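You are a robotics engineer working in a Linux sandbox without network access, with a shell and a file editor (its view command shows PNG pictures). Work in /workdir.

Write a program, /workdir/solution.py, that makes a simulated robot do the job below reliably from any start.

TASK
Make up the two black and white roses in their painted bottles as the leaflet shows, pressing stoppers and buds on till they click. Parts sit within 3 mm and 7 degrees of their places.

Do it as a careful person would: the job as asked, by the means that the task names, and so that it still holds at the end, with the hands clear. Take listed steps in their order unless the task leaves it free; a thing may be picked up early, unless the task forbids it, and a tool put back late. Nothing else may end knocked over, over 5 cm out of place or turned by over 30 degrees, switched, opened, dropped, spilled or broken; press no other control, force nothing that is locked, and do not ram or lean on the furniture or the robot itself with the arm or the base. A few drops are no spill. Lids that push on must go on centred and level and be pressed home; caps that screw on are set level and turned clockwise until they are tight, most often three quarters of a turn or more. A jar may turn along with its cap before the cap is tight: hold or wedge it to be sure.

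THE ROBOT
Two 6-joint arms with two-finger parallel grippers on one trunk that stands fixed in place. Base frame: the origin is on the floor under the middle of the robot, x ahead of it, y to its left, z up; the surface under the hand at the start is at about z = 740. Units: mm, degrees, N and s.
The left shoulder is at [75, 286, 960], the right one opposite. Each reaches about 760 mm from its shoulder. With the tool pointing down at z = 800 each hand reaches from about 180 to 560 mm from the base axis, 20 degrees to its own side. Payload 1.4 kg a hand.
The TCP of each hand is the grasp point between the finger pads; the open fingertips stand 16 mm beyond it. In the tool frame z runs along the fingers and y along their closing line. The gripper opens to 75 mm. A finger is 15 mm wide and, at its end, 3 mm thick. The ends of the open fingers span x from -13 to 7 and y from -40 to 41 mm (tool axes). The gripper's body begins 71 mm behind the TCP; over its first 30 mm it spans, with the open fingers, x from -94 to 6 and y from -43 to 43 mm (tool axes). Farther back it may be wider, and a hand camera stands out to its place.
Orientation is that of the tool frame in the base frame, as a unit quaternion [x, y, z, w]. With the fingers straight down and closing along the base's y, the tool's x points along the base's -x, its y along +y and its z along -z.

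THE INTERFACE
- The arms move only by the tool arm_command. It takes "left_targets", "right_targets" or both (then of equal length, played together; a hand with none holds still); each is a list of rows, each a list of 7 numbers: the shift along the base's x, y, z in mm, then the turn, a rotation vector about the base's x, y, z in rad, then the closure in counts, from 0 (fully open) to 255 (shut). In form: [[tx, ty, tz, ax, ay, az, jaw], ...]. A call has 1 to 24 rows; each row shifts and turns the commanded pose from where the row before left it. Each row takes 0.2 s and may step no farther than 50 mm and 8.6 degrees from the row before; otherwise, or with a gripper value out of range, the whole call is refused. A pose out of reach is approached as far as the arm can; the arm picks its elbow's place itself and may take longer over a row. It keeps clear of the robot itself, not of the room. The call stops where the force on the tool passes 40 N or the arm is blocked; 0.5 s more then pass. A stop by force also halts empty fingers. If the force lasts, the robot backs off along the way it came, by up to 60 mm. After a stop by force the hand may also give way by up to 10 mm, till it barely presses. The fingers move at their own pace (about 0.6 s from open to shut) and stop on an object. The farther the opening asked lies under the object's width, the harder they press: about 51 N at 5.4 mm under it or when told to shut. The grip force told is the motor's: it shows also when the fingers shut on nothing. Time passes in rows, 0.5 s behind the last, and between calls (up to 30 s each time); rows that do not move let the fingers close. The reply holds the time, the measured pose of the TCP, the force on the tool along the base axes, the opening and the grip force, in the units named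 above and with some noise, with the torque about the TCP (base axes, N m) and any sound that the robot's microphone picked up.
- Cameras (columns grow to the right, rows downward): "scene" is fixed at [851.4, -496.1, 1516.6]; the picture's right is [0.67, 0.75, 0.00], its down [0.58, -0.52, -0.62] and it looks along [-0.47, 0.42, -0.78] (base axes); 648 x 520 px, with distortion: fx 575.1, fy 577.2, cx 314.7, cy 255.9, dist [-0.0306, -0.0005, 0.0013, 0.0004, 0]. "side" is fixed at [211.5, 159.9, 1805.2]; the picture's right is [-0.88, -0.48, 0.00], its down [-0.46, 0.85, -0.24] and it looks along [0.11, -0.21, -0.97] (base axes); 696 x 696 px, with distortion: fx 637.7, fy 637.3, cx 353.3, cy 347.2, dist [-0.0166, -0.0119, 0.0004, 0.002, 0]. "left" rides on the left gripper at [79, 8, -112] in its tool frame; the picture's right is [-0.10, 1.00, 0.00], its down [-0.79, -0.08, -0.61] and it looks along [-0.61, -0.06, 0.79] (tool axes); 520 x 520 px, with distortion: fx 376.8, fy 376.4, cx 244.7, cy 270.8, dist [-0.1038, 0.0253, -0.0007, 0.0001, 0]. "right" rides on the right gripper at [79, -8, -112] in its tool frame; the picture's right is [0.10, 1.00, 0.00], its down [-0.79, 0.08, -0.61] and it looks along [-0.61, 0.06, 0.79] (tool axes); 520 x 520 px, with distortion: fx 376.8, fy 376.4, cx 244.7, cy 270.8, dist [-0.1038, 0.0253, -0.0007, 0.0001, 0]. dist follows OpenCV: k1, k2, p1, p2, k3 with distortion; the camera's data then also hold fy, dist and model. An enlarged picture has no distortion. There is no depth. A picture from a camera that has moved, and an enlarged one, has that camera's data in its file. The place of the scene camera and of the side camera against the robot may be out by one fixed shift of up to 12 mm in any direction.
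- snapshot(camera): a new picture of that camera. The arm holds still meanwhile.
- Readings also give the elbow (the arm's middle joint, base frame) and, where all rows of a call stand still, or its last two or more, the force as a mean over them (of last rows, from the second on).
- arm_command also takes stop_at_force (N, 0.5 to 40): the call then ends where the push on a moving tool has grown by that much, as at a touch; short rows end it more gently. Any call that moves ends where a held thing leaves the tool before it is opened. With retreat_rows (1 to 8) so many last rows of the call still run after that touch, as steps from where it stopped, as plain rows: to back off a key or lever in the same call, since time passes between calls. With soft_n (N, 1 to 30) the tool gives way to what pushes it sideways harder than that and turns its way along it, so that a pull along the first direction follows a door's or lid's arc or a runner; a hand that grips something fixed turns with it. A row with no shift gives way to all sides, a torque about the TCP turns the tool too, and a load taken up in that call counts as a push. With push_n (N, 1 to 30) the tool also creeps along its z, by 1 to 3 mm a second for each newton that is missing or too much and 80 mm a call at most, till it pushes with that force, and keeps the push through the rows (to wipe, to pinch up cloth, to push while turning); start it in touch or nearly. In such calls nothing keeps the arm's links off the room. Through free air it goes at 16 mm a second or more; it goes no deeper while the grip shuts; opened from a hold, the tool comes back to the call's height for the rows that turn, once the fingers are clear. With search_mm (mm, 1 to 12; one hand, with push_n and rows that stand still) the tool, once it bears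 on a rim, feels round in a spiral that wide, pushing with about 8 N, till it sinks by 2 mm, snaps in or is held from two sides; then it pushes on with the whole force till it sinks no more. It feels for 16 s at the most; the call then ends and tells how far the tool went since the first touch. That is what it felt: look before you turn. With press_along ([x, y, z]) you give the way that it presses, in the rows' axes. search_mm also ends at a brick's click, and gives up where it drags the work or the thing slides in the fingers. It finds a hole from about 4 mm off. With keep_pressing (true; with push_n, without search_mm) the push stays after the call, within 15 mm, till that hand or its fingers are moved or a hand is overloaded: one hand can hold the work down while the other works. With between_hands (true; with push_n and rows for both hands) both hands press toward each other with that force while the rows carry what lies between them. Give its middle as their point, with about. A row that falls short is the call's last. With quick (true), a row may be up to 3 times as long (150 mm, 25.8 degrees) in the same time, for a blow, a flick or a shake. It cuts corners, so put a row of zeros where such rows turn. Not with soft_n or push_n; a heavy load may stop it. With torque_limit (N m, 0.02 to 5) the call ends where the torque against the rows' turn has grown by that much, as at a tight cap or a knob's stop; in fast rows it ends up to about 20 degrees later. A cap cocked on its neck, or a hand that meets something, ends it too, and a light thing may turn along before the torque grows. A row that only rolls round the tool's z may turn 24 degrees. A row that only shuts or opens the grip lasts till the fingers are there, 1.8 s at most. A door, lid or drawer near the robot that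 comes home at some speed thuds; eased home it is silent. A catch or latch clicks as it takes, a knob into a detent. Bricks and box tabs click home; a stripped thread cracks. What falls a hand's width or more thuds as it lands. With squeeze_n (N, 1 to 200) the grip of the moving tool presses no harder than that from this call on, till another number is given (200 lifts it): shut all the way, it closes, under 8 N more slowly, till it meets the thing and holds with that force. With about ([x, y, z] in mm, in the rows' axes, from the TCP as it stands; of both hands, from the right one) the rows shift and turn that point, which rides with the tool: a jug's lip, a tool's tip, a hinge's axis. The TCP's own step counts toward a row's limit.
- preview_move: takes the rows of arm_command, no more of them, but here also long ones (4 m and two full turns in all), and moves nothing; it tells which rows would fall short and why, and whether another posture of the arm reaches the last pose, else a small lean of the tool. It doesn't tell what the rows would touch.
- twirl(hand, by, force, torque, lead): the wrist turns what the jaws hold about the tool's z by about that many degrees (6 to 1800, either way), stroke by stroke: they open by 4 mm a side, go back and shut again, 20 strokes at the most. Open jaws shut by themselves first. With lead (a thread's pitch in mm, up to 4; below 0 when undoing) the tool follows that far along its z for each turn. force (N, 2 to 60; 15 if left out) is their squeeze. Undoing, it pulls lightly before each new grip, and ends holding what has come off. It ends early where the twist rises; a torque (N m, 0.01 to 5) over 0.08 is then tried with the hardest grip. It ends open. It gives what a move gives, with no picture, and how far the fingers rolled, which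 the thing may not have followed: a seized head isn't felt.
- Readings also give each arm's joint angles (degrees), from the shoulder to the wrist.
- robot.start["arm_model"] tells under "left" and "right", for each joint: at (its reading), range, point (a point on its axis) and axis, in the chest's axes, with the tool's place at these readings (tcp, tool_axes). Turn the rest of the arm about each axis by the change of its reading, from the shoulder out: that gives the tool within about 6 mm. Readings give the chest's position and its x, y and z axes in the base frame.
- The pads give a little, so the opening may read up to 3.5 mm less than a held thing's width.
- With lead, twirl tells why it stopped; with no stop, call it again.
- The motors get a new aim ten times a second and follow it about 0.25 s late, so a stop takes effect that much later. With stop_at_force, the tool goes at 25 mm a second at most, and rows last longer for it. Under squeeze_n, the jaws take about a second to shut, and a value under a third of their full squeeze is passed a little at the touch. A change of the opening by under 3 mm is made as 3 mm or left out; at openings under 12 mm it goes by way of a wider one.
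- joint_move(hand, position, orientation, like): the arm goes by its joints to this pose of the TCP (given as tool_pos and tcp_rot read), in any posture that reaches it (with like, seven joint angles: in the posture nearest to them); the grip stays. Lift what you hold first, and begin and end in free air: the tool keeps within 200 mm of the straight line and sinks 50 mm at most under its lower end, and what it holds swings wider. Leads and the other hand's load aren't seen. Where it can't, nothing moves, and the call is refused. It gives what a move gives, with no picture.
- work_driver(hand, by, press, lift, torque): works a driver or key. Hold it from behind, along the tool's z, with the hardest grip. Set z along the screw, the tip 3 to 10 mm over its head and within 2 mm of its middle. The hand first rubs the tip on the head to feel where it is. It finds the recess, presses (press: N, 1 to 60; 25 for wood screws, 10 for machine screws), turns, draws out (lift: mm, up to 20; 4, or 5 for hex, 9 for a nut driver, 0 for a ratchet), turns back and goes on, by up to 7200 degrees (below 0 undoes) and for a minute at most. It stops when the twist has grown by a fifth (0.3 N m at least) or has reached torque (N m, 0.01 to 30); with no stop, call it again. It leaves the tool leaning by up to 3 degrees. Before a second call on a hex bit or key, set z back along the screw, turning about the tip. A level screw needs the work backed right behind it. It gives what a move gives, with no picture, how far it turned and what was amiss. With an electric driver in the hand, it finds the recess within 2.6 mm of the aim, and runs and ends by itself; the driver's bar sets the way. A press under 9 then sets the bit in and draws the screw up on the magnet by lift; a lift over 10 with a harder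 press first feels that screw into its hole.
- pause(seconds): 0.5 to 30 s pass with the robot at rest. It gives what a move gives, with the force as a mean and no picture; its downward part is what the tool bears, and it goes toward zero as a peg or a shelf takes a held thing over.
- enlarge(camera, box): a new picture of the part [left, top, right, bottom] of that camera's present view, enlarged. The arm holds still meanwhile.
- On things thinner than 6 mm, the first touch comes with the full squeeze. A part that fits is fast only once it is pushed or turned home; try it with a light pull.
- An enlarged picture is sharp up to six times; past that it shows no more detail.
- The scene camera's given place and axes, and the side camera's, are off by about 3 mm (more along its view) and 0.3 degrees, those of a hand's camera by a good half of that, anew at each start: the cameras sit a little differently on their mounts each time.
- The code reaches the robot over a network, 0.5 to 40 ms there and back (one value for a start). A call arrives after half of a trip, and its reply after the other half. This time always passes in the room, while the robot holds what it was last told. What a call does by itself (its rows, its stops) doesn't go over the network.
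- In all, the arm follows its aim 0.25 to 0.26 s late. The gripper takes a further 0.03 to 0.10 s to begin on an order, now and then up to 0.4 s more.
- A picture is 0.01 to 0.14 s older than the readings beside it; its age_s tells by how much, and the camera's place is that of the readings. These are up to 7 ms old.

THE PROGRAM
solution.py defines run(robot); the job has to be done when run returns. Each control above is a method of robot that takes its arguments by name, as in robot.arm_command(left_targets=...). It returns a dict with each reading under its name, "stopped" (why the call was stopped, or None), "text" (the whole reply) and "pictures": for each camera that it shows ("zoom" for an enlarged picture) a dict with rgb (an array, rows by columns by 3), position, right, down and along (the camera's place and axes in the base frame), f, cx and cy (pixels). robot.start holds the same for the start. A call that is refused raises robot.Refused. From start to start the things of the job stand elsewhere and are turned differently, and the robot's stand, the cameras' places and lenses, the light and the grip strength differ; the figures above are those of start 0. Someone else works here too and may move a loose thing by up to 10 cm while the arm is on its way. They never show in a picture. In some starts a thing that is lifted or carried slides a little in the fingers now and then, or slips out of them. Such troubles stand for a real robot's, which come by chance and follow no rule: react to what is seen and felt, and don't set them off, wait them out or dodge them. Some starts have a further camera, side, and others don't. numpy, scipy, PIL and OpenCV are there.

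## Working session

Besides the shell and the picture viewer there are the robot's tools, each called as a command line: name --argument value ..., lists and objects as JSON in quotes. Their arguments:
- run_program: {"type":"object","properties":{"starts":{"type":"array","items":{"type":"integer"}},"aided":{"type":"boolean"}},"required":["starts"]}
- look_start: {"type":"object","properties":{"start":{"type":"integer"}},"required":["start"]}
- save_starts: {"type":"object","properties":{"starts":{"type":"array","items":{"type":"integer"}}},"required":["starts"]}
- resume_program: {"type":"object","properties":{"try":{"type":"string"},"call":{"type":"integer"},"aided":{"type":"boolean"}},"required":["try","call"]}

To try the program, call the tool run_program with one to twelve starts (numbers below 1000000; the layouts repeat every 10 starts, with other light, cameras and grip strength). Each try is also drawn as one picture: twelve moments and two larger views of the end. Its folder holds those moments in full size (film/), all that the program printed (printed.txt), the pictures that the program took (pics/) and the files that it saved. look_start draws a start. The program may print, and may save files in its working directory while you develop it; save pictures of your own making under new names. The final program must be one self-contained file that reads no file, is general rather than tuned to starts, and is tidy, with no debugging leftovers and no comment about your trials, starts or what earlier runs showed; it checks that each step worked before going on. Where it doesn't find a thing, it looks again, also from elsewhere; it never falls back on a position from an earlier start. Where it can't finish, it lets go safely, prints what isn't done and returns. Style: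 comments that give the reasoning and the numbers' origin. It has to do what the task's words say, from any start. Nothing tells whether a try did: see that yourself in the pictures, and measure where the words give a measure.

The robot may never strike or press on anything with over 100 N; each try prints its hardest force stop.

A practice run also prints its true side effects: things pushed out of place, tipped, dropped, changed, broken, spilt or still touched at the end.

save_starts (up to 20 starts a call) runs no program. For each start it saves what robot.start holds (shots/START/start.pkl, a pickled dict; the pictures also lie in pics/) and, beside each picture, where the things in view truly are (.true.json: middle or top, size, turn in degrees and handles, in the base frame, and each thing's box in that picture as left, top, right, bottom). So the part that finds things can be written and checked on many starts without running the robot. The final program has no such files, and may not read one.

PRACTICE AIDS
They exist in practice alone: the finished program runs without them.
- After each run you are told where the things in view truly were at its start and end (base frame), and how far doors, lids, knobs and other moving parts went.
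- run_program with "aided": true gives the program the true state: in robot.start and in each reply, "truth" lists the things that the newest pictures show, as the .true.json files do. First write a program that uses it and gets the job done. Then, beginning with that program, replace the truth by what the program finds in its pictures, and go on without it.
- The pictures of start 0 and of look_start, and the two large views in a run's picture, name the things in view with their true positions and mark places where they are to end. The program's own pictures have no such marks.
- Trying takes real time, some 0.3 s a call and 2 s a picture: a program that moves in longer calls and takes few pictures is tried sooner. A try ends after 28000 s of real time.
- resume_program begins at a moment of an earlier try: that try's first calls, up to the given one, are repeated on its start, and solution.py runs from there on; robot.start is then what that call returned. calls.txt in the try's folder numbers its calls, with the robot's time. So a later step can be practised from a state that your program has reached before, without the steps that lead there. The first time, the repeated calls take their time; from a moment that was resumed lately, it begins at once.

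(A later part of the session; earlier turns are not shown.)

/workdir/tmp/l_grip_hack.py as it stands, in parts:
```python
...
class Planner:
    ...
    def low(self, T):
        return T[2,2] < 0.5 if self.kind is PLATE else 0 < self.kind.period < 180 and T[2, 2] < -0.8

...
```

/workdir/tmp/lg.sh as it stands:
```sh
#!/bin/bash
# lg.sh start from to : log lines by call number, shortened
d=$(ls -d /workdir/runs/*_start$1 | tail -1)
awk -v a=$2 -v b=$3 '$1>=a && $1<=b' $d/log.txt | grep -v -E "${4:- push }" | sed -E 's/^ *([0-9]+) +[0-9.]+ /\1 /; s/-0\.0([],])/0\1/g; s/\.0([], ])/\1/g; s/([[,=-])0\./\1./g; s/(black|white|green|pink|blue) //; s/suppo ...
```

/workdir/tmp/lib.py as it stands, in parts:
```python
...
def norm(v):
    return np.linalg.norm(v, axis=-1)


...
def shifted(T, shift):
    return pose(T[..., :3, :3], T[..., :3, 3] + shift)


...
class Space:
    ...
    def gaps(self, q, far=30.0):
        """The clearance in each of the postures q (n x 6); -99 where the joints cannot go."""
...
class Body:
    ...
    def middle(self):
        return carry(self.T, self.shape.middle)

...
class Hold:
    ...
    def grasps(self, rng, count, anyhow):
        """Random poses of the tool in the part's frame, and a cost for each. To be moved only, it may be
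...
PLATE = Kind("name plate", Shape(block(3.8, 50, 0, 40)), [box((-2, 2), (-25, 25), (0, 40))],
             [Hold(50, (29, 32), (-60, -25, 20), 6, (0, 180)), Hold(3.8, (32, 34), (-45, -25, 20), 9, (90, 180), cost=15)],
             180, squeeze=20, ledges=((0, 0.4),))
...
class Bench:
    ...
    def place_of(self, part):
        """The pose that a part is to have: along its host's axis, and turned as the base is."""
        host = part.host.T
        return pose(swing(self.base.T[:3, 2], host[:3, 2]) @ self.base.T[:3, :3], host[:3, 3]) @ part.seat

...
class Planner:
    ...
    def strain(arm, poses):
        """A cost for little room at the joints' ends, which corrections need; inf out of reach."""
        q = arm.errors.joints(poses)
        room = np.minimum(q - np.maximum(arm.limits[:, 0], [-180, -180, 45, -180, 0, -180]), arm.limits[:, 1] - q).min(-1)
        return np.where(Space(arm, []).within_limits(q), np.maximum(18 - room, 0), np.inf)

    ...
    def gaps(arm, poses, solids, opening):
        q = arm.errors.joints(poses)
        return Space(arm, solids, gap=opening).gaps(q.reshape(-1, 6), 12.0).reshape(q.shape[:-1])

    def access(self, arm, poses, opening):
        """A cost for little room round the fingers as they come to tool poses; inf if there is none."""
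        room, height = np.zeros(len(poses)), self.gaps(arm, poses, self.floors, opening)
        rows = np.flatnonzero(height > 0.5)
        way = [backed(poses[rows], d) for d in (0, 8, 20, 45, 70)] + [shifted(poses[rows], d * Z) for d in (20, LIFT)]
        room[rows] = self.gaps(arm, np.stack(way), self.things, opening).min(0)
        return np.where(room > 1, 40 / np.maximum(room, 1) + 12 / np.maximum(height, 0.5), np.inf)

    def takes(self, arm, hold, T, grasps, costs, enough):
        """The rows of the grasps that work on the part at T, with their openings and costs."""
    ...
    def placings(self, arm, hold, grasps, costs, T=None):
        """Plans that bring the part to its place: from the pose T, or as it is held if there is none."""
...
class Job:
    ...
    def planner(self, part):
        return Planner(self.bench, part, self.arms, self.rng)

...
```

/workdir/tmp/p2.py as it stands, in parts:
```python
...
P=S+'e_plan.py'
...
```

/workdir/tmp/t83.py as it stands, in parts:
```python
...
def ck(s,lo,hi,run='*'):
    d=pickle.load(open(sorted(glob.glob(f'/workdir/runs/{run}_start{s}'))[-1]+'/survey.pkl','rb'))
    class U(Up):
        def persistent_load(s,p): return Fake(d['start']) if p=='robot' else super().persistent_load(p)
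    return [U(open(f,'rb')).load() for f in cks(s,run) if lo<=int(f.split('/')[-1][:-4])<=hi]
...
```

run_program --starts '[93,103,113,123,133,90,91,94,95,96,97]' --aided true

```text
start 93: the program ran to its end; ended at 1033 s after 571 calls; force stops 0; side effects: none; picture: runs/028_start93/film.png
truly, at the start (base frame, mm): bud bottle middle [729.0, 295.0, 797.0], turned 47.0 degrees; leaf sprig middle [656.0, 160.0, 750.0], turned -101.0 degrees; stem sleeve middle [481.0, -232.0, 763.0], turned -77.0 degrees; calyx middle [437.0, 305.0, 754.0], turned 98.0 degrees; large petal cup middle [364.0, -278.0, 762.0], turned 42.0 degrees; medium petal cup middle [323.0, 348.0, 756.0], turned -73.0 degrees; small petal cup middle [379.0, -156.0, 761.0], turned 148.0 degrees; bud bottle middle [509.0, -181.0, 796.0], turned 30.0 degrees; leaf sprig middle [414.0, -210.0, 763.0], turned 7.0 degrees; stem sleeve middle [538.0, 230.0, 763.0], turned -112.0 degrees; calyx middle [341.0, -83.0, 754.0], turned 100.0 degrees; large petal cup middle [503.0, 345.0, 762.0], turned 10.0 degrees; medium petal cup middle [575.0, -45.0, 762.0], turned 166.0 degrees; small petal cup middle [319.0, 262.0, 752.0], turned -35.0 degrees; name plate middle [595.0, 45.0, 772.0], turned -90.0 degrees; stopper stem middle [575.0, 285.0, 809.0], turned -90.0 degrees
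truly, at the end (base frame, mm): bud bottle middle [483.0, 96.0, 818.0], turned 120.0 degrees; leaf sprig middle [482.0, 96.0, 903.0], turned -90.0 degrees; stem sleeve middle [481.0, -232.0, 763.0], turned -77.0 degrees; calyx middle [437.0, 305.0, 754.0], turned 98.0 degrees; large petal cup middle [364.0, -278.0, 762.0], turned 42.0 degrees; medium petal cup middle [323.0, 348.0, 755.0], turned -73.0 degrees; small petal cup middle [379.0, -156.0, 761.0], turned 148.0 degrees; bud bottle middle [483.0, -7.0, 808.0], turned 105.0 degrees; leaf sprig middle [414.0, -210.0, 763.0], turned 7.0 degrees; stem sleeve middle [538.0, 230.0, 763.0], turned -112.0 degrees; calyx middle [341.0, -83.0, 754.0], turned 100.0 degrees; large petal cup middle [503.0, 345.0, 762.0], turned 10.0 degrees; medium petal cup middle [575.0, -45.0, 762.0], turned 166.0 degrees; small petal cup middle [319.0, 262.0, 752.0], turned -35.0 degrees; name plate middle [442.0, 45.0, 781.0], turned -90.0 degrees; stopper stem middle [483.0, 96.0, 920.0], turned -119.0 degrees
Trying again: the fingers cannot get round the green leaf sprig
Trying again: the green leaf sprig is not where it should be
Trying again: the left arm cannot reach that far
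Not in place: green leaf sprig, green sleeve, green sleeve, green calyx, green calyx, white large cup, black large cup, black medium cup, white medium cup, white small cup, black small cup, black bud, white bud
KeyboardInterrupt enough ['run2499', 'run2410', 'work2392', 'persist2374', '<lambda>2392', 'advance2519'] 571

start 103: the program ran to its end; ended at 911 s after 501 calls; force stops 0; side effects: none; picture: runs/028_start103/film.png
truly, at the start (base frame, mm): bud bottle middle [729.0, 295.0, 797.0], turned 47.0 degrees; leaf sprig middle [656.0, 160.0, 750.0], turned -101.0 degrees; stem sleeve middle [481.0, -232.0, 763.0], turned -77.0 degrees; calyx middle [437.0, 305.0, 754.0], turned 98.0 degrees; large petal cup middle [364.0, -278.0, 762.0], turned 42.0 degrees; medium petal cup middle [323.0, 348.0, 756.0], turned -73.0 degrees; small petal cup middle [379.0, -156.0, 761.0], turned 148.0 degrees; bud bottle middle [509.0, -181.0, 796.0], turned 30.0 degrees; leaf sprig middle [414.0, -210.0, 763.0], turned 7.0 degrees; stem sleeve middle [538.0, 230.0, 763.0], turned -112.0 degrees; calyx middle [341.0, -83.0, 754.0], turned 100.0 degrees; large petal cup middle [503.0, 345.0, 762.0], turned 10.0 degrees; medium petal cup middle [575.0, -45.0, 762.0], turned 166.0 degrees; small petal cup middle [319.0, 262.0, 752.0], turned -35.0 degrees; name plate middle [595.0, 45.0, 772.0], turned -90.0 degrees; stopper stem middle [575.0, 285.0, 809.0], turned -90.0 degrees
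truly, at the end (base frame, mm): bud bottle middle [482.0, 97.0, 818.0], turned 17.0 degrees; leaf sprig middle [482.0, 97.0, 903.0], turned -90.0 degrees; stem sleeve middle [481.0, -232.0, 763.0], turned -77.0 degrees; calyx middle [437.0, 305.0, 754.0], turned 98.0 degrees; large petal cup middle [364.0, -278.0, 762.0], turned 42.0 degrees; medium petal cup middle [323.0, 348.0, 755.0], turned -73.0 degrees; small petal cup middle [379.0, -156.0, 761.0], turned 148.0 degrees; bud bottle middle [483.0, -7.0, 808.0], turned 119.0 degrees; leaf sprig middle [414.0, -210.0, 763.0], turned 7.0 degrees; stem sleeve middle [538.0, 230.0, 763.0], turned -112.0 degrees; calyx middle [341.0, -83.0, 754.0], turned 100.0 degrees; large petal cup middle [503.0, 345.0, 762.0], turned 10.0 degrees; medium petal cup middle [575.0, -45.0, 762.0], turned 166.0 degrees; small petal cup middle [319.0, 262.0, 752.0], turned -35.0 degrees; name plate middle [442.0, 45.0, 781.0], turned -90.0 degrees; stopper stem middle [482.0, 97.0, 920.0], turned -68.0 degrees
Trying again: the fingers cannot get round the green leaf sprig
Trying again: the green leaf sprig does not sit right
Not in place: green leaf sprig, green sleeve, green sleeve, green calyx, green calyx, white large cup, black large cup, black medium cup, white medium cup, white small cup, black small cup, black bud, white bud
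KeyboardInterrupt enough ['run2499', 'run2410', 'work2392', 'persist2374', '<lambda>2392', 'advance2519'] 501

start 113: the program ran to its end; ended at 956 s after 561 calls; force stops 0; side effects: none; picture: runs/028_start113/film.png
truly, at the start (base frame, mm): bud bottle middle [729.0, 295.0, 797.0], turned 47.0 degrees; leaf sprig middle [656.0, 160.0, 750.0], turned -101.0 degrees; stem sleeve middle [481.0, -232.0, 763.0], turned -77.0 degrees; calyx middle [437.0, 305.0, 754.0], turned 98.0 degrees; large petal cup middle [364.0, -278.0, 762.0], turned 42.0 degrees; medium petal cup middle [323.0, 348.0, 756.0], turned -73.0 degrees; small petal cup middle [379.0, -156.0, 761.0], turned 148.0 degrees; bud bottle middle [509.0, -181.0, 796.0], turned 30.0 degrees; leaf sprig middle [414.0, -210.0, 763.0], turned 7.0 degrees; stem sleeve middle [538.0, 230.0, 763.0], turned -112.0 degrees; calyx middle [341.0, -83.0, 754.0], turned 100.0 degrees; large petal cup middle [503.0, 345.0, 762.0], turned 10.0 degrees; medium petal cup middle [575.0, -45.0, 762.0], turned 166.0 degrees; small petal cup middle [319.0, 262.0, 752.0], turned -35.0 degrees; name plate middle [595.0, 45.0, 772.0], turned -90.0 degrees; stopper stem middle [575.0, 285.0, 809.0], turned -90.0 degrees
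truly, at the end (base frame, mm): bud bottle middle [482.0, 97.0, 818.0], turned -159.0 degrees; leaf sprig middle [482.0, 97.0, 903.0], turned -93.0 degrees; stem sleeve middle [481.0, -232.0, 763.0], turned -77.0 degrees; calyx middle [437.0, 305.0, 754.0], turned 98.0 degrees; large petal cup middle [364.0, -278.0, 762.0], turned 42.0 degrees; medium petal cup middle [323.0, 348.0, 755.0], turned -73.0 degrees; small petal cup middle [379.0, -156.0, 761.0], turned 148.0 degrees; bud bottle middle [483.0, -6.0, 808.0], turned 57.0 degrees; leaf sprig middle [414.0, -210.0, 763.0], turned 7.0 degrees; stem sleeve middle [538.0, 230.0, 763.0], turned -112.0 degrees; calyx middle [341.0, -83.0, 754.0], turned 100.0 degrees; large petal cup middle [503.0, 345.0, 762.0], turned 10.0 degrees; medium petal cup middle [575.0, -45.0, 762.0], turned 166.0 degrees; small petal cup middle [319.0, 262.0, 752.0], turned -35.0 degrees; name plate middle [442.0, 45.0, 781.0], turned -90.0 degrees; stopper stem middle [482.0, 97.0, 920.0], turned -125.0 degrees
Not in place: green leaf sprig, green sleeve, green sleeve, green calyx, green calyx, white large cup, black large cup, black medium cup, white medium cup, white small cup, black small cup, black bud, white bud
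KeyboardInterrupt enough ['run2499', 'run2410', 'work2392', 'persist2374', '<lambda>2392', 'advance2519'] 561

start 123: the program ran to its end; ended at 810 s after 471 calls; force stops 0; side effects: none; picture: runs/028_start123/film.png
truly, at the start (base frame, mm): bud bottle middle [729.0, 295.0, 797.0], turned 47.0 degrees; leaf sprig middle [656.0, 160.0, 750.0], turned -101.0 degrees; stem sleeve middle [481.0, -232.0, 763.0], turned -77.0 degrees; calyx middle [437.0, 305.0, 754.0], turned 98.0 degrees; large petal cup middle [364.0, -278.0, 762.0], turned 42.0 degrees; medium petal cup middle [323.0, 348.0, 756.0], turned -73.0 degrees; small petal cup middle [379.0, -156.0, 761.0], turned 148.0 degrees; bud bottle middle [509.0, -181.0, 796.0], turned 30.0 degrees; leaf sprig middle [414.0, -210.0, 763.0], turned 7.0 degrees; stem sleeve middle [538.0, 230.0, 763.0], turned -112.0 degrees; calyx middle [341.0, -83.0, 754.0], turned 100.0 degrees; large petal cup middle [503.0, 345.0, 762.0], turned 10.0 degrees; medium petal cup middle [575.0, -45.0, 762.0], turned 166.0 degrees; small petal cup middle [319.0, 262.0, 752.0], turned -35.0 degrees; name plate middle [595.0, 45.0, 772.0], turned -90.0 degrees; stopper stem middle [575.0, 285.0, 809.0], turned -90.0 degrees
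truly, at the end (base frame, mm): bud bottle middle [483.0, 97.0, 818.0], turned 94.0 degrees; leaf sprig middle [482.0, 97.0, 903.0], turned -90.0 degrees; stem sleeve middle [481.0, -232.0, 763.0], turned -77.0 degrees; calyx middle [437.0, 305.0, 754.0], turned 98.0 degrees; large petal cup middle [364.0, -278.0, 762.0], turned 42.0 degrees; medium petal cup middle [323.0, 348.0, 755.0], turned -73.0 degrees; small petal cup middle [379.0, -156.0, 761.0], turned 148.0 degrees; bud bottle middle [483.0, -7.0, 808.0], turned 115.0 degrees; leaf sprig middle [414.0, -210.0, 763.0], turned 7.0 degrees; stem sleeve middle [538.0, 230.0, 763.0], turned -112.0 degrees; calyx middle [341.0, -83.0, 754.0], turned 100.0 degrees; large petal cup middle [503.0, 345.0, 762.0], turned 10.0 degrees; medium petal cup middle [575.0, -45.0, 762.0], turned 166.0 degrees; small petal cup middle [319.0, 262.0, 752.0], turned -35.0 degrees; name plate middle [442.0, 45.0, 781.0], turned -90.0 degrees; stopper stem middle [483.0, 97.0, 920.0], turned -77.0 degrees
Not in place: green leaf sprig, green sleeve, green sleeve, green calyx, green calyx, white large cup, black large cup, black medium cup, white medium cup, white small cup, black small cup, black bud, white bud
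KeyboardInterrupt enough ['run2499', 'run2410', 'work2392', 'persist2374', '<lambda>2392', 'advance2519'] 471

start 133: the program ran to its end; ended at 924 s after 526 calls; force stops 0; side effects: none; picture: runs/028_start133/film.png
truly, at the start (base frame, mm): bud bottle middle [729.0, 295.0, 797.0], turned 47.0 degrees; leaf sprig middle [656.0, 160.0, 750.0], turned -101.0 degrees; stem sleeve middle [481.0, -232.0, 763.0], turned -77.0 degrees; calyx middle [437.0, 305.0, 754.0], turned 98.0 degrees; large petal cup middle [364.0, -278.0, 762.0], turned 42.0 degrees; medium petal cup middle [323.0, 348.0, 756.0], turned -73.0 degrees; small petal cup middle [379.0, -156.0, 761.0], turned 148.0 degrees; bud bottle middle [509.0, -181.0, 796.0], turned 30.0 degrees; leaf sprig middle [414.0, -210.0, 763.0], turned 7.0 degrees; stem sleeve middle [538.0, 230.0, 763.0], turned -112.0 degrees; calyx middle [341.0, -83.0, 754.0], turned 100.0 degrees; large petal cup middle [503.0, 345.0, 762.0], turned 10.0 degrees; medium petal cup middle [575.0, -45.0, 762.0], turned 166.0 degrees; small petal cup middle [319.0, 262.0, 752.0], turned -35.0 degrees; name plate middle [595.0, 45.0, 772.0], turned -90.0 degrees; stopper stem middle [575.0, 285.0, 809.0], turned -90.0 degrees
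truly, at the end (base frame, mm): bud bottle middle [483.0, 96.0, 818.0], turned 20.0 degrees; leaf sprig middle [483.0, 97.0, 903.0], turned -90.0 degrees; stem sleeve middle [481.0, -232.0, 763.0], turned -77.0 degrees; calyx middle [437.0, 305.0, 754.0], turned 98.0 degrees; large petal cup middle [364.0, -278.0, 762.0], turned 42.0 degrees; medium petal cup middle [323.0, 348.0, 755.0], turned -73.0 degrees; small petal cup middle [379.0, -156.0, 761.0], turned 148.0 degrees; bud bottle middle [483.0, -7.0, 808.0], turned 41.0 degrees; leaf sprig middle [414.0, -210.0, 763.0], turned 7.0 degrees; stem sleeve middle [538.0, 230.0, 763.0], turned -112.0 degrees; calyx middle [341.0, -83.0, 754.0], turned 100.0 degrees; large petal cup middle [503.0, 345.0, 762.0], turned 10.0 degrees; medium petal cup middle [575.0, -45.0, 762.0], turned 166.0 degrees; small petal cup middle [319.0, 262.0, 752.0], turned -35.0 degrees; name plate middle [442.0, 45.0, 781.0], turned -90.0 degrees; stopper stem middle [483.0, 96.0, 920.0], turned -112.0 degrees
Trying again: the fingers cannot get round the green leaf sprig
Not in place: green leaf sprig, green sleeve, green sleeve, green calyx, green calyx, white large cup, black large cup, black medium cup, white medium cup, white small cup, black small cup, black bud, white bud
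KeyboardInterrupt enough ['run2499', 'run2410', 'work2392', 'persist2374', '<lambda>2392', 'advance2519'] 526

start 90: the program ran to its end; ended at 2493 s after 1261 calls; force stops 0; side effects: rose stem0 on the floor; picture: runs/028_start90/film.png
truly, at the start (base frame, mm): bud bottle middle [638.0, 108.0, 792.0], turned 115.0 degrees; leaf sprig middle [563.0, 183.0, 763.0], turned -6.0 degrees; stem sleeve middle [609.0, -130.0, 754.0], turned -140.0 degrees; calyx middle [414.0, 149.0, 754.0], turned 61.0 degrees; large petal cup middle [412.0, -339.0, 762.0], turned 69.0 degrees; medium petal cup middle [303.0, 102.0, 762.0], turned 9.0 degrees; small petal cup middle [625.0, -328.0, 752.0], turned -91.0 degrees; bud bottle middle [633.0, -259.0, 787.0], turned 148.0 degrees; leaf sprig middle [292.0, -281.0, 763.0], turned -4.0 degrees; stem sleeve middle [269.0, 237.0, 754.0], turned 75.0 degrees; calyx middle [293.0, -129.0, 754.0], turned 60.0 degrees; large petal cup middle [379.0, 333.0, 762.0], turned 114.0 degrees; medium petal cup middle [486.0, -175.0, 762.0], turned -146.0 degrees; small petal cup middle [272.0, 49.0, 752.0], turned -76.0 degrees; name plate middle [545.0, -5.0, 772.0], turned -90.0 degrees; stopper stem middle [525.0, 235.0, 809.0], turned -90.0 degrees
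truly, at the end (base frame, mm): bud bottle middle [434.0, 47.0, 818.0], turned 39.0 degrees; leaf sprig middle [563.0, 183.0, 763.0], turned -6.0 degrees; stem sleeve middle [609.0, -130.0, 754.0], turned -140.0 degrees; calyx middle [414.0, 149.0, 754.0], turned 61.0 degrees; large petal cup middle [412.0, -339.0, 762.0], turned 69.0 degrees; medium petal cup middle [303.0, 102.0, 762.0], turned 9.0 degrees; small petal cup middle [625.0, -328.0, 752.0], turned -91.0 degrees; bud bottle middle [433.0, -57.0, 808.0], turned 149.0 degrees; leaf sprig middle [292.0, -281.0, 763.0], turned -4.0 degrees; stem sleeve middle [269.0, 237.0, 754.0], turned 75.0 degrees; calyx middle [293.0, -129.0, 754.0], turned 60.0 degrees; large petal cup middle [379.0, 333.0, 762.0], turned 114.0 degrees; medium petal cup middle [486.0, -175.0, 762.0], turned -146.0 degrees; small petal cup middle [368.0, -275.0, 761.0], turned 60.0 degrees; name plate middle [392.0, -5.0, 781.0], turned -90.0 degrees; stopper stem middle [429.0, 901.0, 8.0], turned 118.0 degrees
Trying again: the black stopper stem slipped out of the fingers
Trying again: the black stopper stem is not in sight
Trying again: the black stopper stem is not in sight
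Trying again: the black stopper stem is not in sight
Trying again: the black stopper stem is not in sight
Trying again: the black stopper stem is not in sight
Trying again: the black stopper stem is not in sight
Trying again: the black stopper stem is not in sight
Trying again: the black stopper stem is not in sight
Trying again: the black stopper stem is not in sight
Trying again: the black stopper stem is not in sight
Trying again: the black stopper stem is not in sight
Trying again: the black stopper stem is not in sight
Trying again: the black stopper stem is not in sight
Trying again: the black stopper stem is not in sight
Not in place: black stopper stem, white stopper stem, green leaf sprig, green leaf sprig, green sleeve, green sleeve, green calyx, green calyx, white large cup, black large cup, black medium cup, white medium cup, white small cup, black small cup, black bud, white bud
KeyboardInterrupt too many troubles ['run2499', 'run2410', 'work2392', 'persist2377', 'note2455'] 1261

start 91: the program ran to its end; ended at 1063 s after 443 calls; force stops 0; side effects: none; picture: runs/028_start91/film.png
truly, at the start (base frame, mm): bud bottle middle [545.0, 95.0, 806.0], turned -104.0 degrees; leaf sprig middle [663.0, 256.0, 754.0], turned -12.0 degrees; stem sleeve middle [354.0, -97.0, 763.0], turned -175.0 degrees; calyx middle [491.0, 155.0, 754.0], turned 70.0 degrees; large petal cup middle [458.0, -286.0, 762.0], turned -72.0 degrees; medium petal cup middle [272.0, 288.0, 755.0], turned 156.0 degrees; small petal cup middle [571.0, -407.0, 752.0], turned -86.0 degrees; bud bottle middle [541.0, -67.0, 796.0], turned 180.0 degrees; leaf sprig middle [643.0, -368.0, 754.0], turned -28.0 degrees; stem sleeve middle [309.0, 114.0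, 763.0], turned -137.0 degrees; calyx middle [520.0, -401.0, 745.0], turned -115.0 degrees; large petal cup middle [395.0, 330.0, 762.0], turned 93.0 degrees; medium petal cup middle [459.0, -175.0, 762.0], turned 100.0 degrees; small petal cup middle [409.0, 143.0, 761.0], turned 65.0 degrees; name plate middle [545.0, -5.0, 772.0], turned -90.0 degrees; stopper stem middle [525.0, 235.0, 809.0], turned -90.0 degrees
truly, at the end (base frame, mm): bud bottle middle [545.0, 95.0, 806.0], turned -104.0 degrees; leaf sprig middle [663.0, 256.0, 754.0], turned -12.0 degrees; stem sleeve middle [354.0, -97.0, 763.0], turned -175.0 degrees; calyx middle [491.0, 155.0, 754.0], turned 70.0 degrees; large petal cup middle [458.0, -286.0, 762.0], turned -72.0 degrees; medium petal cup middle [272.0, 288.0, 755.0], turned 156.0 degrees; small petal cup middle [571.0, -407.0, 752.0], turned -86.0 degrees; bud bottle middle [541.0, -67.0, 796.0], turned 180.0 degrees; leaf sprig middle [643.0, -368.0, 754.0], turned -28.0 degrees; stem sleeve middle [309.0, 114.0, 763.0], turned -137.0 degrees; calyx middle [520.0, -401.0, 745.0], turned -115.0 degrees; large petal cup middle [395.0, 330.0, 762.0], turned 93.0 degrees; medium petal cup middle [459.0, -175.0, 762.0], turned 100.0 degrees; small petal cup middle [409.0, 143.0, 761.0], turned 65.0 degrees; name plate middle [392.0, 273.0, 751.0], turned -2.0 degrees; stopper stem middle [525.0, 235.0, 809.0], turned -90.0 degrees
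Trying again: the black name plate is not where it should be
Trying again: the black name plate is not where it should be
Trying again: the fingers did not close on the black name plate
Trying again: no grip reaches the black name plate
Trying again: no grip reaches the black name plate
Trying again: no grip reaches the black name plate
Trying again: the fingers did not close on the black name plate
Trying again: the black name plate is not where it should be
Trying again: no grip reaches the black name plate
Trying again: no grip reaches the black name plate
Trying again: no grip reaches the black name plate
Trying again: no grip reaches the black name plate
Not in place: black name plate, pink bottle, blue bottle, black stopper stem, white stopper stem, green leaf sprig, green leaf sprig, green sleeve, green sleeve, green calyx, green calyx, white large cup, black large cup, black medium cup, white medium cup, white small cup, black small cup, black bud, white bud
calls 443 clock 1063.2

start 94: the program ran to its end; ended at 645 s after 374 calls; force stops 0; side effects: none; picture: runs/028_start94/film.png
truly, at the start (base frame, mm): bud bottle middle [500.0, 270.0, 806.0], turned 3.0 degrees; leaf sprig middle [564.0, 5.0, 763.0], turned -6.0 degrees; stem sleeve middle [550.0, -209.0, 763.0], turned -80.0 degrees; calyx middle [440.0, 134.0, 754.0], turned -172.0 degrees; large petal cup middle [311.0, -154.0, 762.0], turned -21.0 degrees; medium petal cup middle [312.0, 57.0, 762.0], turned -65.0 degrees; small petal cup middle [510.0, -158.0, 761.0], turned -19.0 degrees; bud bottle middle [497.0, -222.0, 796.0], turned -150.0 degrees; leaf sprig middle [540.0, -407.0, 763.0], turned -151.0 degrees; stem sleeve middle [343.0, -46.0, 763.0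], turned 129.0 degrees; calyx middle [458.0, -284.0, 754.0], turned 117.0 degrees; large petal cup middle [405.0, 214.0, 762.0], turned 87.0 degrees; medium petal cup middle [389.0, -214.0, 762.0], turned -114.0 degrees; small petal cup middle [298.0, 281.0, 761.0], turned 58.0 degrees; name plate middle [545.0, -55.0, 772.0], turned -90.0 degrees; stopper stem middle [525.0, 185.0, 809.0], turned -90.0 degrees
truly, at the end (base frame, mm): bud bottle middle [433.0, -3.0, 818.0], turned -72.0 degrees; leaf sprig middle [564.0, 5.0, 763.0], turned -6.0 degrees; stem sleeve middle [550.0, -209.0, 763.0], turned -79.0 degrees; calyx middle [440.0, 134.0, 754.0], turned -172.0 degrees; large petal cup middle [311.0, -154.0, 762.0], turned -21.0 degrees; medium petal cup middle [312.0, 57.0, 762.0], turned -65.0 degrees; small petal cup middle [510.0, -158.0, 761.0], turned -19.0 degrees; bud bottle middle [433.0, -108.0, 808.0], turned 147.0 degrees; leaf sprig middle [540.0, -407.0, 763.0], turned -151.0 degrees; stem sleeve middle [343.0, -46.0, 763.0], turned 129.0 degrees; calyx middle [458.0, -284.0, 754.0], turned 117.0 degrees; large petal cup middle [405.0, 214.0, 762.0], turned 87.0 degrees; medium petal cup middle [389.0, -214.0, 762.0], turned -114.0 degrees; small petal cup middle [298.0, 281.0, 761.0], turned 58.0 degrees; name plate middle [392.0, -55.0, 781.0], turned -90.0 degrees; stopper stem middle [433.0, -3.0, 920.0], turned -148.0 degrees
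Not in place: green leaf sprig, green leaf sprig, green sleeve, green sleeve, green calyx, green calyx, white large cup, black large cup, black medium cup, white medium cup, white small cup, black small cup, black bud, white bud
KeyboardInterrupt enough ['run2499', 'run2410', 'work2392', 'persist2374', '<lambda>2392', 'advance2519'] 374

start 95: the program ran to its end; ended at 665 s after 396 calls; force stops 0; side effects: none; picture: runs/028_start95/film.png
truly, at the start (base frame, mm): bud bottle middle [592.0, 108.0, 806.0], turned -98.0 degrees; leaf sprig middle [618.0, 322.0, 763.0], turned -95.0 degrees; stem sleeve middle [627.0, -186.0, 763.0], turned 165.0 degrees; calyx middle [526.0, 286.0, 754.0], turned -56.0 degrees; large petal cup middle [380.0, -61.0, 762.0], turned -146.0 degrees; medium petal cup middle [322.0, 215.0, 755.0], turned -82.0 degrees; small petal cup middle [357.0, -146.0, 761.0], turned -34.0 degrees; bud bottle middle [519.0, -145.0, 796.0], turned 111.0 degrees; leaf sprig middle [612.0, -334.0, 755.0], turned -86.0 degrees; stem sleeve middle [321.0, 272.0, 746.0], turned -90.0 degrees; calyx middle [680.0, -239.0, 745.0], turned 127.0 degrees; large petal cup middle [315.0, 67.0, 754.0], turned 122.0 degrees; medium petal cup middle [520.0, -281.0, 762.0], turned 56.0 degrees; small petal cup middle [445.0, 306.0, 761.0], turned 20.0 degrees; name plate middle [595.0, 45.0, 772.0], turned -90.0 degrees; stopper stem middle [575.0, 285.0, 809.0], turned -90.0 degrees
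truly, at the end (base frame, mm): bud bottle middle [482.0, 97.0, 818.0], turned -97.0 degrees; leaf sprig middle [618.0, 322.0, 763.0], turned -95.0 degrees; stem sleeve middle [627.0, -186.0, 763.0], turned 165.0 degrees; calyx middle [526.0, 286.0, 754.0], turned -56.0 degrees; large petal cup middle [380.0, -61.0, 762.0], turned -145.0 degrees; medium petal cup middle [321.0, 217.0, 754.0], turned -83.0 degrees; small petal cup middle [357.0, -146.0, 761.0], turned -34.0 degrees; bud bottle middle [483.0, -7.0, 808.0], turned 125.0 degrees; leaf sprig middle [612.0, -334.0, 755.0], turned -86.0 degrees; stem sleeve middle [321.0, 272.0, 746.0], turned -90.0 degrees; calyx middle [680.0, -239.0, 745.0], turned 127.0 degrees; large petal cup middle [315.0, 67.0, 754.0], turned 122.0 degrees; medium petal cup middle [520.0, -281.0, 762.0], turned 56.0 degrees; small petal cup middle [445.0, 306.0, 761.0], turned 20.0 degrees; name plate middle [442.0, 45.0, 781.0], turned -90.0 degrees; stopper stem middle [482.0, 97.0, 920.0], turned -102.0 degrees
Not in place: green leaf sprig, green leaf sprig, green sleeve, green sleeve, green calyx, green calyx, white large cup, black large cup, black medium cup, white medium cup, white small cup, black small cup, black bud, white bud
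KeyboardInterrupt enough ['run2499', 'run2410', 'work2392', 'persist2374', '<lambda>2392', 'advance2519'] 396

start 96: the program ran to its end; ended at 963 s after 565 calls; force stops 0; side effects: none; picture: runs/028_start96/film.png
truly, at the start (base frame, mm): bud bottle middle [518.0, 114.0, 806.0], turned 82.0 degrees; leaf sprig middle [573.0, 282.0, 763.0], turned -83.0 degrees; stem sleeve middle [364.0, -334.0, 763.0], turned 148.0 degrees; calyx middle [370.0, 119.0, 754.0], turned 60.0 degrees; large petal cup middle [440.0, -195.0, 762.0], turned 143.0 degrees; medium petal cup middle [460.0, 238.0, 762.0], turned -129.0 degrees; small petal cup middle [501.0, -407.0, 752.0], turned 24.0 degrees; bud bottle middle [566.0, -122.0, 796.0], turned 117.0 degrees; leaf sprig middle [392.0, -133.0, 763.0], turned -2.0 degrees; stem sleeve middle [473.0, 184.0, 763.0], turned -25.0 degrees; calyx middle [404.0, -281.0, 754.0], turned 30.0 degrees; large petal cup middle [295.0, 219.0, 762.0], turned 73.0 degrees; medium petal cup middle [643.0, -270.0, 753.0], turned -178.0 degrees; small petal cup middle [273.0, 85.0, 753.0], turned 143.0 degrees; name plate middle [545.0, -5.0, 772.0], turned -90.0 degrees; stopper stem middle [525.0, 235.0, 809.0], turned -90.0 degrees
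truly, at the end (base frame, mm): bud bottle middle [433.0, 47.0, 818.0], turned 106.0 degrees; leaf sprig middle [573.0, 282.0, 763.0], turned -83.0 degrees; stem sleeve middle [364.0, -334.0, 763.0], turned 148.0 degrees; calyx middle [370.0, 119.0, 754.0], turned 60.0 degrees; large petal cup middle [440.0, -195.0, 762.0], turned 143.0 degrees; medium petal cup middle [450.0, 237.0, 764.0], turned -114.0 degrees; small petal cup middle [501.0, -407.0, 752.0], turned 24.0 degrees; bud bottle middle [432.0, -57.0, 808.0], turned -150.0 degrees; leaf sprig middle [392.0, -133.0, 763.0], turned -1.0 degrees; stem sleeve middle [473.0, 184.0, 763.0], turned -25.0 degrees; calyx middle [404.0, -281.0, 754.0], turned 30.0 degrees; large petal cup middle [295.0, 219.0, 762.0], turned 73.0 degrees; medium petal cup middle [643.0, -270.0, 753.0], turned -178.0 degrees; small petal cup middle [273.0, 86.0, 753.0], turned 143.0 degrees; name plate middle [392.0, -5.0, 781.0], turned -90.0 degrees; stopper stem middle [433.0, 47.0, 920.0], turned 140.0 degrees
Trying again: the black stopper stem slipped out of the fingers
Not in place: green leaf sprig, green leaf sprig, green sleeve, green sleeve, green calyx, green calyx, white large cup, black large cup, black medium cup, white medium cup, white small cup, black small cup, black bud, white bud
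KeyboardInterrupt enough ['run2499', 'run2410', 'work2392', 'persist2374', '<lambda>2392', 'advance2519'] 565

start 97: the program ran to its end; ended at 689 s after 407 calls; force stops 0; side effects: none; picture: runs/028_start97/film.png
truly, at the start (base frame, mm): bud bottle middle [574.0, 47.0, 806.0], turned 179.0 degrees; leaf sprig middle [596.0, 228.0, 755.0], turned -177.0 degrees; stem sleeve middle [406.0, -203.0, 763.0], turned -9.0 degrees; calyx middle [265.0, 135.0, 745.0], turned -1.0 degrees; large petal cup middle [344.0, -335.0, 762.0], turned 136.0 degrees; medium petal cup middle [369.0, 183.0, 762.0], turned 17.0 degrees; small petal cup middle [526.0, -128.0, 761.0], turned 125.0 degrees; bud bottle middle [525.0, -215.0, 796.0], turned -90.0 degrees; leaf sprig middle [645.0, -407.0, 754.0], turned -39.0 degrees; stem sleeve middle [485.0, 230.0, 763.0], turned 119.0 degrees; calyx middle [327.0, -168.0, 754.0], turned 36.0 degrees; large petal cup middle [430.0, 265.0, 762.0], turned -90.0 degrees; medium petal cup middle [598.0, -265.0, 756.0], turned -115.0 degrees; small petal cup middle [294.0, -25.0, 761.0], turned -55.0 degrees; name plate middle [545.0, -55.0, 772.0], turned -90.0 degrees; stopper stem middle [525.0, 185.0, 809.0], turned -90.0 degrees
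truly, at the end (base frame, mm): bud bottle middle [432.0, -3.0, 818.0], turned -166.0 degrees; leaf sprig middle [596.0, 228.0, 755.0], turned -177.0 degrees; stem sleeve middle [406.0, -203.0, 763.0], turned -9.0 degrees; calyx middle [265.0, 135.0, 745.0], turned -1.0 degrees; large petal cup middle [344.0, -335.0, 762.0], turned 136.0 degrees; medium petal cup middle [369.0, 183.0, 762.0], turned 17.0 degrees; small petal cup middle [526.0, -128.0, 761.0], turned 125.0 degrees; bud bottle middle [433.0, -106.0, 808.0], turned -99.0 degrees; leaf sprig middle [645.0, -407.0, 754.0], turned -39.0 degrees; stem sleeve middle [485.0, 230.0, 763.0], turned 119.0 degrees; calyx middle [327.0, -168.0, 754.0], turned 37.0 degrees; large petal cup middle [430.0, 265.0, 762.0], turned -90.0 degrees; medium petal cup middle [598.0, -265.0, 756.0], turned -116.0 degrees; small petal cup middle [294.0, -25.0, 761.0], turned -54.0 degrees; name plate middle [392.0, -55.0, 781.0], turned -90.0 degrees; stopper stem middle [432.0, -3.0, 920.0], turned -165.0 degrees
Not in place: green leaf sprig, green leaf sprig, green sleeve, green sleeve, green calyx, green calyx, white large cup, black large cup, black medium cup, white medium cup, white small cup, black small cup, black bud, white bud
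KeyboardInterrupt enough ['run2499', 'run2410', 'work2392', 'persist2374', '<lambda>2392', 'advance2519'] 407
```

```bash
cd /workdir; tmp/lg.sh 91 80 450 " push | settled|as before" 240 | head -64
```

```text
82 base at=[427.5,-6.1,748.9] S[.7,.46] 
82 leaflet n=127 foot=[664.2,-87.8,740] span=[-196.9,200.4] normal=[-85.6,-11,50.6] 
82 survey 
82 attempt name plate 
87 inspect name plate S[.73] moved=[.2,-.1,1.9] tilt=.1 #1
87 plan name plate arm=left pitch=-33.2 width=50 opening=57 drop=None cost=39.1 goal=[390.3,203.6,749.6] tilt=0 
91 approach name plate S.83 V[.46] moved=[.7,.3,0,.1,-.8,.2] #2
94 at grasp miss=[-.1,.2,-.7,.9,.2,.4] 
95 shut gap=49.9 grip=16 
97 grip name plate S[.82,.82] V[.56] moved=[-1.6,2.6,.5,-3,1.8,2.6] gap=49.9 #3
103 attempt name plate 
108 inspect name plate S[.18] moved=[0,0,3.9] tilt=5 #4
108 TROUBLE what=Trouble('the name plate is not where it should be') where=['<lambda>2392', 'advance2520', 'advance2343', 'inspect2023'] 
108 attempt name plate 
171 base at=[427,-4.5,749.1] S[.71,.45] 
171 survey missing=['leaf sprig'] 
178 inspect name plate S[.04] moved=[.3,-1.6,.8] tilt=91.2 #5
178 TROUBLE what=Trouble('the name plate is not where it should be') where=['<lambda>2392', 'advance2520', 'advance2343', 'inspect2023'] 
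178 attempt name plate 
244 base at=[427.1,-5.5,748.9] S[.69,.43] 
244 survey missing=['leaf sprig'] 
249 inspect name plate S[.64] moved=[.7,-.8,.8] tilt=89.7 #6
249 plan name plate arm=left pitch=86.4 width=50 opening=57 drop=None cost=52.1 goal=[473.1,177.6,751.7] tilt=90 
251 approach name plate S.78 V[.55] moved=[-.6,1.2,-.2,-.5,0,.1] #7
256 at grasp miss=[-.4,.6,-.3,0,.3,.8] 
257 shut gap=.4 grip=0 
258 TROUBLE what=Trouble('the fingers did not close on the name plate') where=['<lambda>2392', 'advance2520', 'advance2347', 'take2510', 'take2058'] 
258 attempt name plate 
263 inspect name plate S[.71] moved=[1.4,.7,-1.2] tilt=89.8 #8
263 TROUBLE what=Trouble('no grip reaches the name plate') where=['<lambda>2392', 'advance2520', 'advance2344', 'plan1862', 'best_set_down1831'] 
263 attempt name plate 
267 inspect name plate S[.69] moved=[-.7,0,.6] tilt=89.7 #9
267 TROUBLE what=Trouble('no grip reaches the name plate') where=['<lambda>2392', 'advance2520', 'advance2344', 'plan1862', 'best_set_down1831'] 
267 attempt name plate 
271 inspect name plate S[.7] moved=[.8,-.6,.2] tilt=89.6 #10
271 plan name plate arm=left pitch=89.6 width=50 opening=57 drop=None cost=53.3 goal=[405.8,194.5,751.5] tilt=90 
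273 approach name plate S.8 V[.57] moved=[-.3,0,-.2,-.5,0,0] #11
277 at grasp miss=[-.2,0,-.2,-.9,.5,.4] 
278 shut gap=49.3 grip=15.7 
280 grip name plate S[.8,.8] V[.55] moved=[-1,.5,-.2,.1,-.3,-.4] gap=49.3 #12
290 attempt name plate 
294 inspect name plate S[.83] moved=[-1.1,2.2,-1.1] tilt=89.8 #13
294 TROUBLE what=Trouble('no grip reaches the name plate') where=['<lambda>2392', 'advance2520', 'advance2344', 'plan1862', 'best_set_down1831'] 
294 attempt name plate 
298 inspect name plate S[.83] moved=[0,.5,.9] tilt=89.6 #14
298 plan name plate arm=left pitch=90.2 width=50 opening=57 drop=None cost=53.9 goal=[473.9,307.1,751.7] tilt=90 
300 approach name plate S.53 V[.68] moved=[.5,-.9,-.1,-.1,.4,-.2] #15
307 at grasp miss=[.1,-.3,.2,.5,-.7,.1] 
308 shut gap=0 grip=3.9 
309 TROUBLE what=Trouble('the fingers did not close on the name plate') where=['<lambda>2392', 'advance2520', 'advance2347', 'take2510', 'take2058'] 
309 attempt name plate 
314 inspect name plate S[.32] moved=[-.5,.2,-.4] tilt=90.1 #16
314 TROUBLE what=Trouble('the name plate is not where it should be') where=['<lambda>2392', 'advance2520', 'advance2343', 'inspect2023'] 
314 attempt name plate 
377 base at=[427,-4.9,748.8] S[.71,.43] 
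377 survey missing=['leaf sprig', 'white small cup'] 
384 inspect name plate S[.71] moved=[-.4,-.3,.6] tilt=90 #17
384 plan name plate arm=left pitch=88.3 width=50 opening=66 drop=None cost=53.4 goal=[400,196.9,751.5] tilt=90 
386 approach name plate S.67 V[.68] moved=[1.2,-.4,-.2,.2,.4,0] #18
391 at grasp miss=[.3,.5,.4,-.2,.1,-.5] 
392 shut gap=49.1 grip=17.2 
394 grip name plate S[.58,.58] V[.54] moved=[-.1,0,.2,0,1.2,.6] gap=49.1 #19
402 attempt name plate 
406 inspect name plate S[.78] moved=[-.5,1.4,-.7] tilt=90 #20
```

```bash
cd /workdir/tmp; cat > t91.py <<'E'
from t83 import *
for s,run in ((91,'028'),(71,'027'),(61,'026'),(94,'028'),(97,'028'),(79,'027')):
    try: job,c=ck(s,0,110,run)[0]
    except Exception as e: print(s,e);continue
    p=job.bench.parts[0];P=job.planner(p);out=[]
    print(s,c,p.T[:3,3].round(1),'clutter',[(x.low.round(),x.high.round()) for x in job.bench.clutter],[ (str(q),(q.middle-p.middle).round()) for q in job.bench.parts[1:] if q.T is not None and norm((q.middle-p.middle)[:2])<110])
    for hold,arm in itertools.product(PLATE.holds,job.arms):
        g,cost=hold.grasps(P.rng,6000,False)
        rows,op,cs=P.takes(arm,hold,p.T,g,cost,40);pl=P.placings(arm,hold,g,cost,p.T)
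        out.append('%s w%d takes %d plans %d %s'%(arm.name[0],hold.width,len(rows),len(pl),min([round(x.cost) for x in pl],default=None)))
    print('   ',' | '.join(out))
E
python3 t91.py; grep -h "plan black name" ../runs/02[678]_start*/log.txt | sed -E 's/.*arm=(.).* pitch=(\S+) width=(\S+) opening=(\S+) drop=(\S+) cost=(\S+).*/\1 p\2 w\3 o\4 d\5 $\6/' | tr '\n' ';'
```

```text
91 82 [546.8  -6.5 751.1] clutter [(array([511., 364., 744.]), array([655., 476., 780.])), (array([743., 376., 780.]), array([767., 476., 780.])), (array([ 263., -480.,  744.]), array([ 391., -400.,  780.]))] [('pink bottle', array([  1., 100.,  35.])), ('blue bottle', array([ -4., -61.,  26.]))]
    l w50 takes 108 plans 0 None | r w50 takes 134 plans 0 None | l w3 takes 0 plans 0 None | r w3 takes 0 plans 0 None
71 81 [547.4  -6.2 750.4] clutter [(array([515., 368., 744.]), array([659., 476., 780.])), (array([743., 376., 780.]), array([767., 476., 780.])), (array([ 531., -480.,  744.]), array([ 687., -440.,  780.])), (array([ 259., -480.,  744.]), array([ 383., -404.,  780.]))] [('pink bottle', array([  0., 100.,  36.])), ('blue bottle', array([ -4., -62.,  25.]))]
    l w50 takes 182 plans 0 None | r w50 takes 214 plans 0 None | l w3 takes 0 plans 0 None | r w3 takes 0 plans 0 None
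61 81 [547.3  -6.1 750.4] clutter [(array([511., 368., 744.]), array([659., 476., 780.])), (array([743., 300., 780.]), array([767., 472., 780.])), (array([ 263., -480.,  744.]), array([ 387., -396.,  780.]))] [('pink bottle', array([  0., 100.,  35.])), ('blue bottle', array([ -4., -62.,  25.]))]
    l w50 takes 246 plans 43 47 | r w50 takes 280 plans 48 46 | l w3 takes 0 plans 0 None | r w3 takes 0 plans 0 None
94 81 [557.6 -61.8 751.4] clutter [(array([527., 316., 744.]), array([667., 472., 780.]))] [('green leaf sprig', array([20., 60., -9.])), ('white small cup', array([ -36., -103.,   -9.]))]
    l w50 takes 95 plans 95 26 | r w50 takes 160 plans 160 9 | l w3 takes 0 plans 0 None | r w3 takes 160 plans 160 33
97 80 [543.8 -61.1 751.2] clutter [(array([515., 312., 744.]), array([655., 472., 780.]))] [('pink bottle', array([ 31., 101.,  36.])), ('white small cup', array([-20., -73.,  -8.]))]
    l w50 takes 80 plans 0 None | r w50 takes 160 plans 160 9 | l w3 takes 0 plans 0 None | r w3 takes 347 plans 457 87
79 82 [591.9 -41.9 750.9] clutter [(array([551., 332., 744.]), array([691., 472., 780.])), (array([ 587., -480.,  748.]), array([ 691., -456.,  780.])), (array([ 307., -480.,  744.]), array([ 411., -432.,  780.]))] [('pink bottle', array([-10., 102.,  36.])), ('white bud', array([  7., -54., -12.]))]
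    l w50 takes 92 plans 92 30 | r w50 takes 160 plans 160 17 | l w3 takes 0 plans 0 None | r w3 takes 0 plans 0 None
l p-39.6 w50.0 o66.0 d0.5 $15.3;r p-31.1 w50.0 o66.0 d0.5 $11.4;l p-30.9 w50.0 o66.0 d0.5 $11.9;r p-43.4 w50.0 o57.0 d0.5 $47.8;l p-29.0 w50.0 o66.0 d0.5 $10.7;l p-39.1 w50.0 o66.0 d0.5 $14.9;r p-25.6 w50.0 o66.0 d0.5 $8.9;l p-46.9 w50.0 o57.0 d0.5 $60.2;r p-31.0 w50.0 o66.0 d0.5 $11.4;r p-25.0 w50.0 o66.0 d0.5 $8.6;l p-25.0 w50.0 o66.0 d0.5 $8.5;r p-38.8 w50.0 o66.0 d0.5 $15.5;l p-30.9 w50.0 o66.0 d0.5 $11.5;l p-33.6 w50.0 o57.0 d0.5 $52.2;r p-28.7 w50.0 o66.0 d0.5 $11.1;l p-38.3 w50.0 o66.0 d0.5 $15.7;r p-24.9 w50.0 o66.0 d0.5 $9.1;l p-46.0 w50.0 o57.0 d0.5 $74.3;r p-31.0 w50.0 o66.0 d0.5 $11.2;r p-25.0 w50.0 o66.0 d0.5 $8.4;l p-25.0 w50.0 o66.0 d0.5 $8.0;r p-38.7 w50.0 o66.0 d0.5 $15.3;r p-28.9 w50.0 o66.0 d0.5 $11.4;l p-39.0 w50.0 o66.0 d0.5 $16.0;l p-39.2 w50.0 o66.0 d0.5 $15.2;l p-39.7 w50.0 o66.0 d0.5 $15.4;l p-39.2 w50.0 o66.0 d0.5 $15.7;l p-39.7 w50.0 o66.0 d0.5 $15.8;l p-31.1 w50.0 o66.0 d0.5 $11.9;l p-33.2 w50.0 o57.0 dNone $39.1;l p86.4 w50.0 o57.0 dNone $52.1;l p89.6 w50.0 o57.0 dNone $53.3;l p90.2 w50.0 o57.0 dNone $53.9;l p88.3 w50.0 o66.0 dNone $53.4;l p90.0 w50.0 o66.0 dNone $50.1;l p-39.2 w50.0 o66.0 d0.5 $16.3;r p-25.8 w50.0 o66.0 d0.5 $9.4;l p-47.2 w50.0 o57.0 d0.5 $54.3;r p-30.7 w50.0 o66.0 d0.5 $12.1;r p-24.8 w50.0 o66.0 d0.5 $8.3;
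```

```bash
cd /workdir/tmp; cat > t92.py <<'E'
from t83 import *
job,c=ck(91,0,110,'028')[0];p=job.bench.parts[0];P=job.planner(p);hold=PLATE.holds[0];b=job.bench
for arm in job.arms:
    g,cost=hold.grasps(P.rng,6000,False);pit=np.degrees(np.arctan2(g[:,2,0],-g[:,2,2]));side=g[:,1,1]>0
    places=b.place_of(p)@g
    st=P.strain(arm,np.stack([places,shifted(places,29*Z)])).sum(0)
    for sd in (0,1):
      for lo in range(-60,20,10):
        k=np.flatnonzero((side==sd)&(pit>lo)&(pit<lo+10)&np.isfinite(st))[:60]
        if not len(k): continue
        acc=[np.isfinite(P.access(arm,p.T@g[k],o)).mean().round(1) for o in (66,57)]
        gp=P.gaps(arm,shifted(places[k],.5*Z),P.solids,56)
        worst=min(P.solids,key=lambda s:np.median(P.gaps(arm,shifted(places[k],.5*Z),[s],56)))
        worst2=min(P.things,key=lambda s:np.median(P.gaps(arm,p.T@g[k],[s],57)))
        print(arm.name[0],sd,lo,'strain %d'%np.median(st[k]),'pick',acc,'%.1f'%np.median(P.gaps(arm,p.T@g[k],[worst2],57)),worst2.high.round(),'place gap %.1f'%np.median(gp),worst.low.round(),worst.high.round())
print([(str(q),q.middle.round()) for q in b.parts if q.T is not None and q.middle[0]<420 and abs(q.middle[1])<130])
E
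python3 t92.py
```

```text
l 1 -60 strain 0 pick [np.float64(0.0), np.float64(0.0)] -15.3 [473.  89. 777.] place gap 8.9 [ 382. -101.  749.] [473.  89. 777.]
l 1 -50 strain 0 pick [np.float64(0.0), np.float64(0.3)] 0.8 [554. -56. 845.] place gap 8.4 [ 382. -101.  749.] [473.  89. 777.]
l 1 -40 strain 0 pick [np.float64(0.0), np.float64(0.0)] -1.8 [554. -56. 845.] place gap 8.9 [ 382. -101.  749.] [473.  89. 777.]
l 1 -30 strain 0 pick [np.float64(0.0), np.float64(0.0)] -99.0 [1300.  900.  875.] place gap 9.6 [ 382. -101.  749.] [473.  89. 777.]
l 1 -20 strain 0 pick [np.float64(0.0), np.float64(0.0)] -99.0 [1300.  900.  875.] place gap 10.0 [ 382. -101.  749.] [473.  89. 777.]
l 1 -10 strain 0 pick [np.float64(0.0), np.float64(0.0)] -99.0 [1300.  900.  875.] place gap 10.5 [ 382. -101.  749.] [473.  89. 777.]
l 1 0 strain 27 pick [np.float64(0.0), np.float64(0.0)] -99.0 [1300.  900.  875.] place gap 10.5 [ 382. -101.  749.] [473.  89. 777.]
r 1 -60 strain 0 pick [np.float64(0.0), np.float64(0.0)] -18.8 [473.  89. 777.] place gap 8.5 [ 382. -101.  749.] [473.  89. 777.]
r 1 -50 strain 0 pick [np.float64(0.0), np.float64(0.4)] 1.2 [554. -56. 845.] place gap 9.0 [ 382. -101.  749.] [473.  89. 777.]
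r 1 -40 strain 0 pick [np.float64(0.0), np.float64(0.0)] -1.5 [554. -56. 845.] place gap 9.5 [ 382. -101.  749.] [473.  89. 777.]
r 1 -30 strain 0 pick [np.float64(0.0), np.float64(0.0)] -5.2 [554. -56. 845.] place gap 9.5 [ 382. -101.  749.] [473.  89. 777.]
r 1 -20 strain 0 pick [np.float64(0.0), np.float64(0.0)] -99.0 [1300.  900.  875.] place gap 10.1 [ 382. -101.  749.] [473.  89. 777.]
r 1 -10 strain 0 pick [np.float64(0.0), np.float64(0.0)] -99.0 [1300.  900.  875.] place gap 10.5 [ 382. -101.  749.] [473.  89. 777.]
r 1 0 strain 18 pick [np.float64(0.0), np.float64(0.0)] -99.0 [1300.  900.  875.] place gap 10.5 [ 382. -101.  749.] [473.  89. 777.]
[('green sleeve', array([312., 113., 763.])), ('green sleeve', array([356., -98., 763.]))]
```

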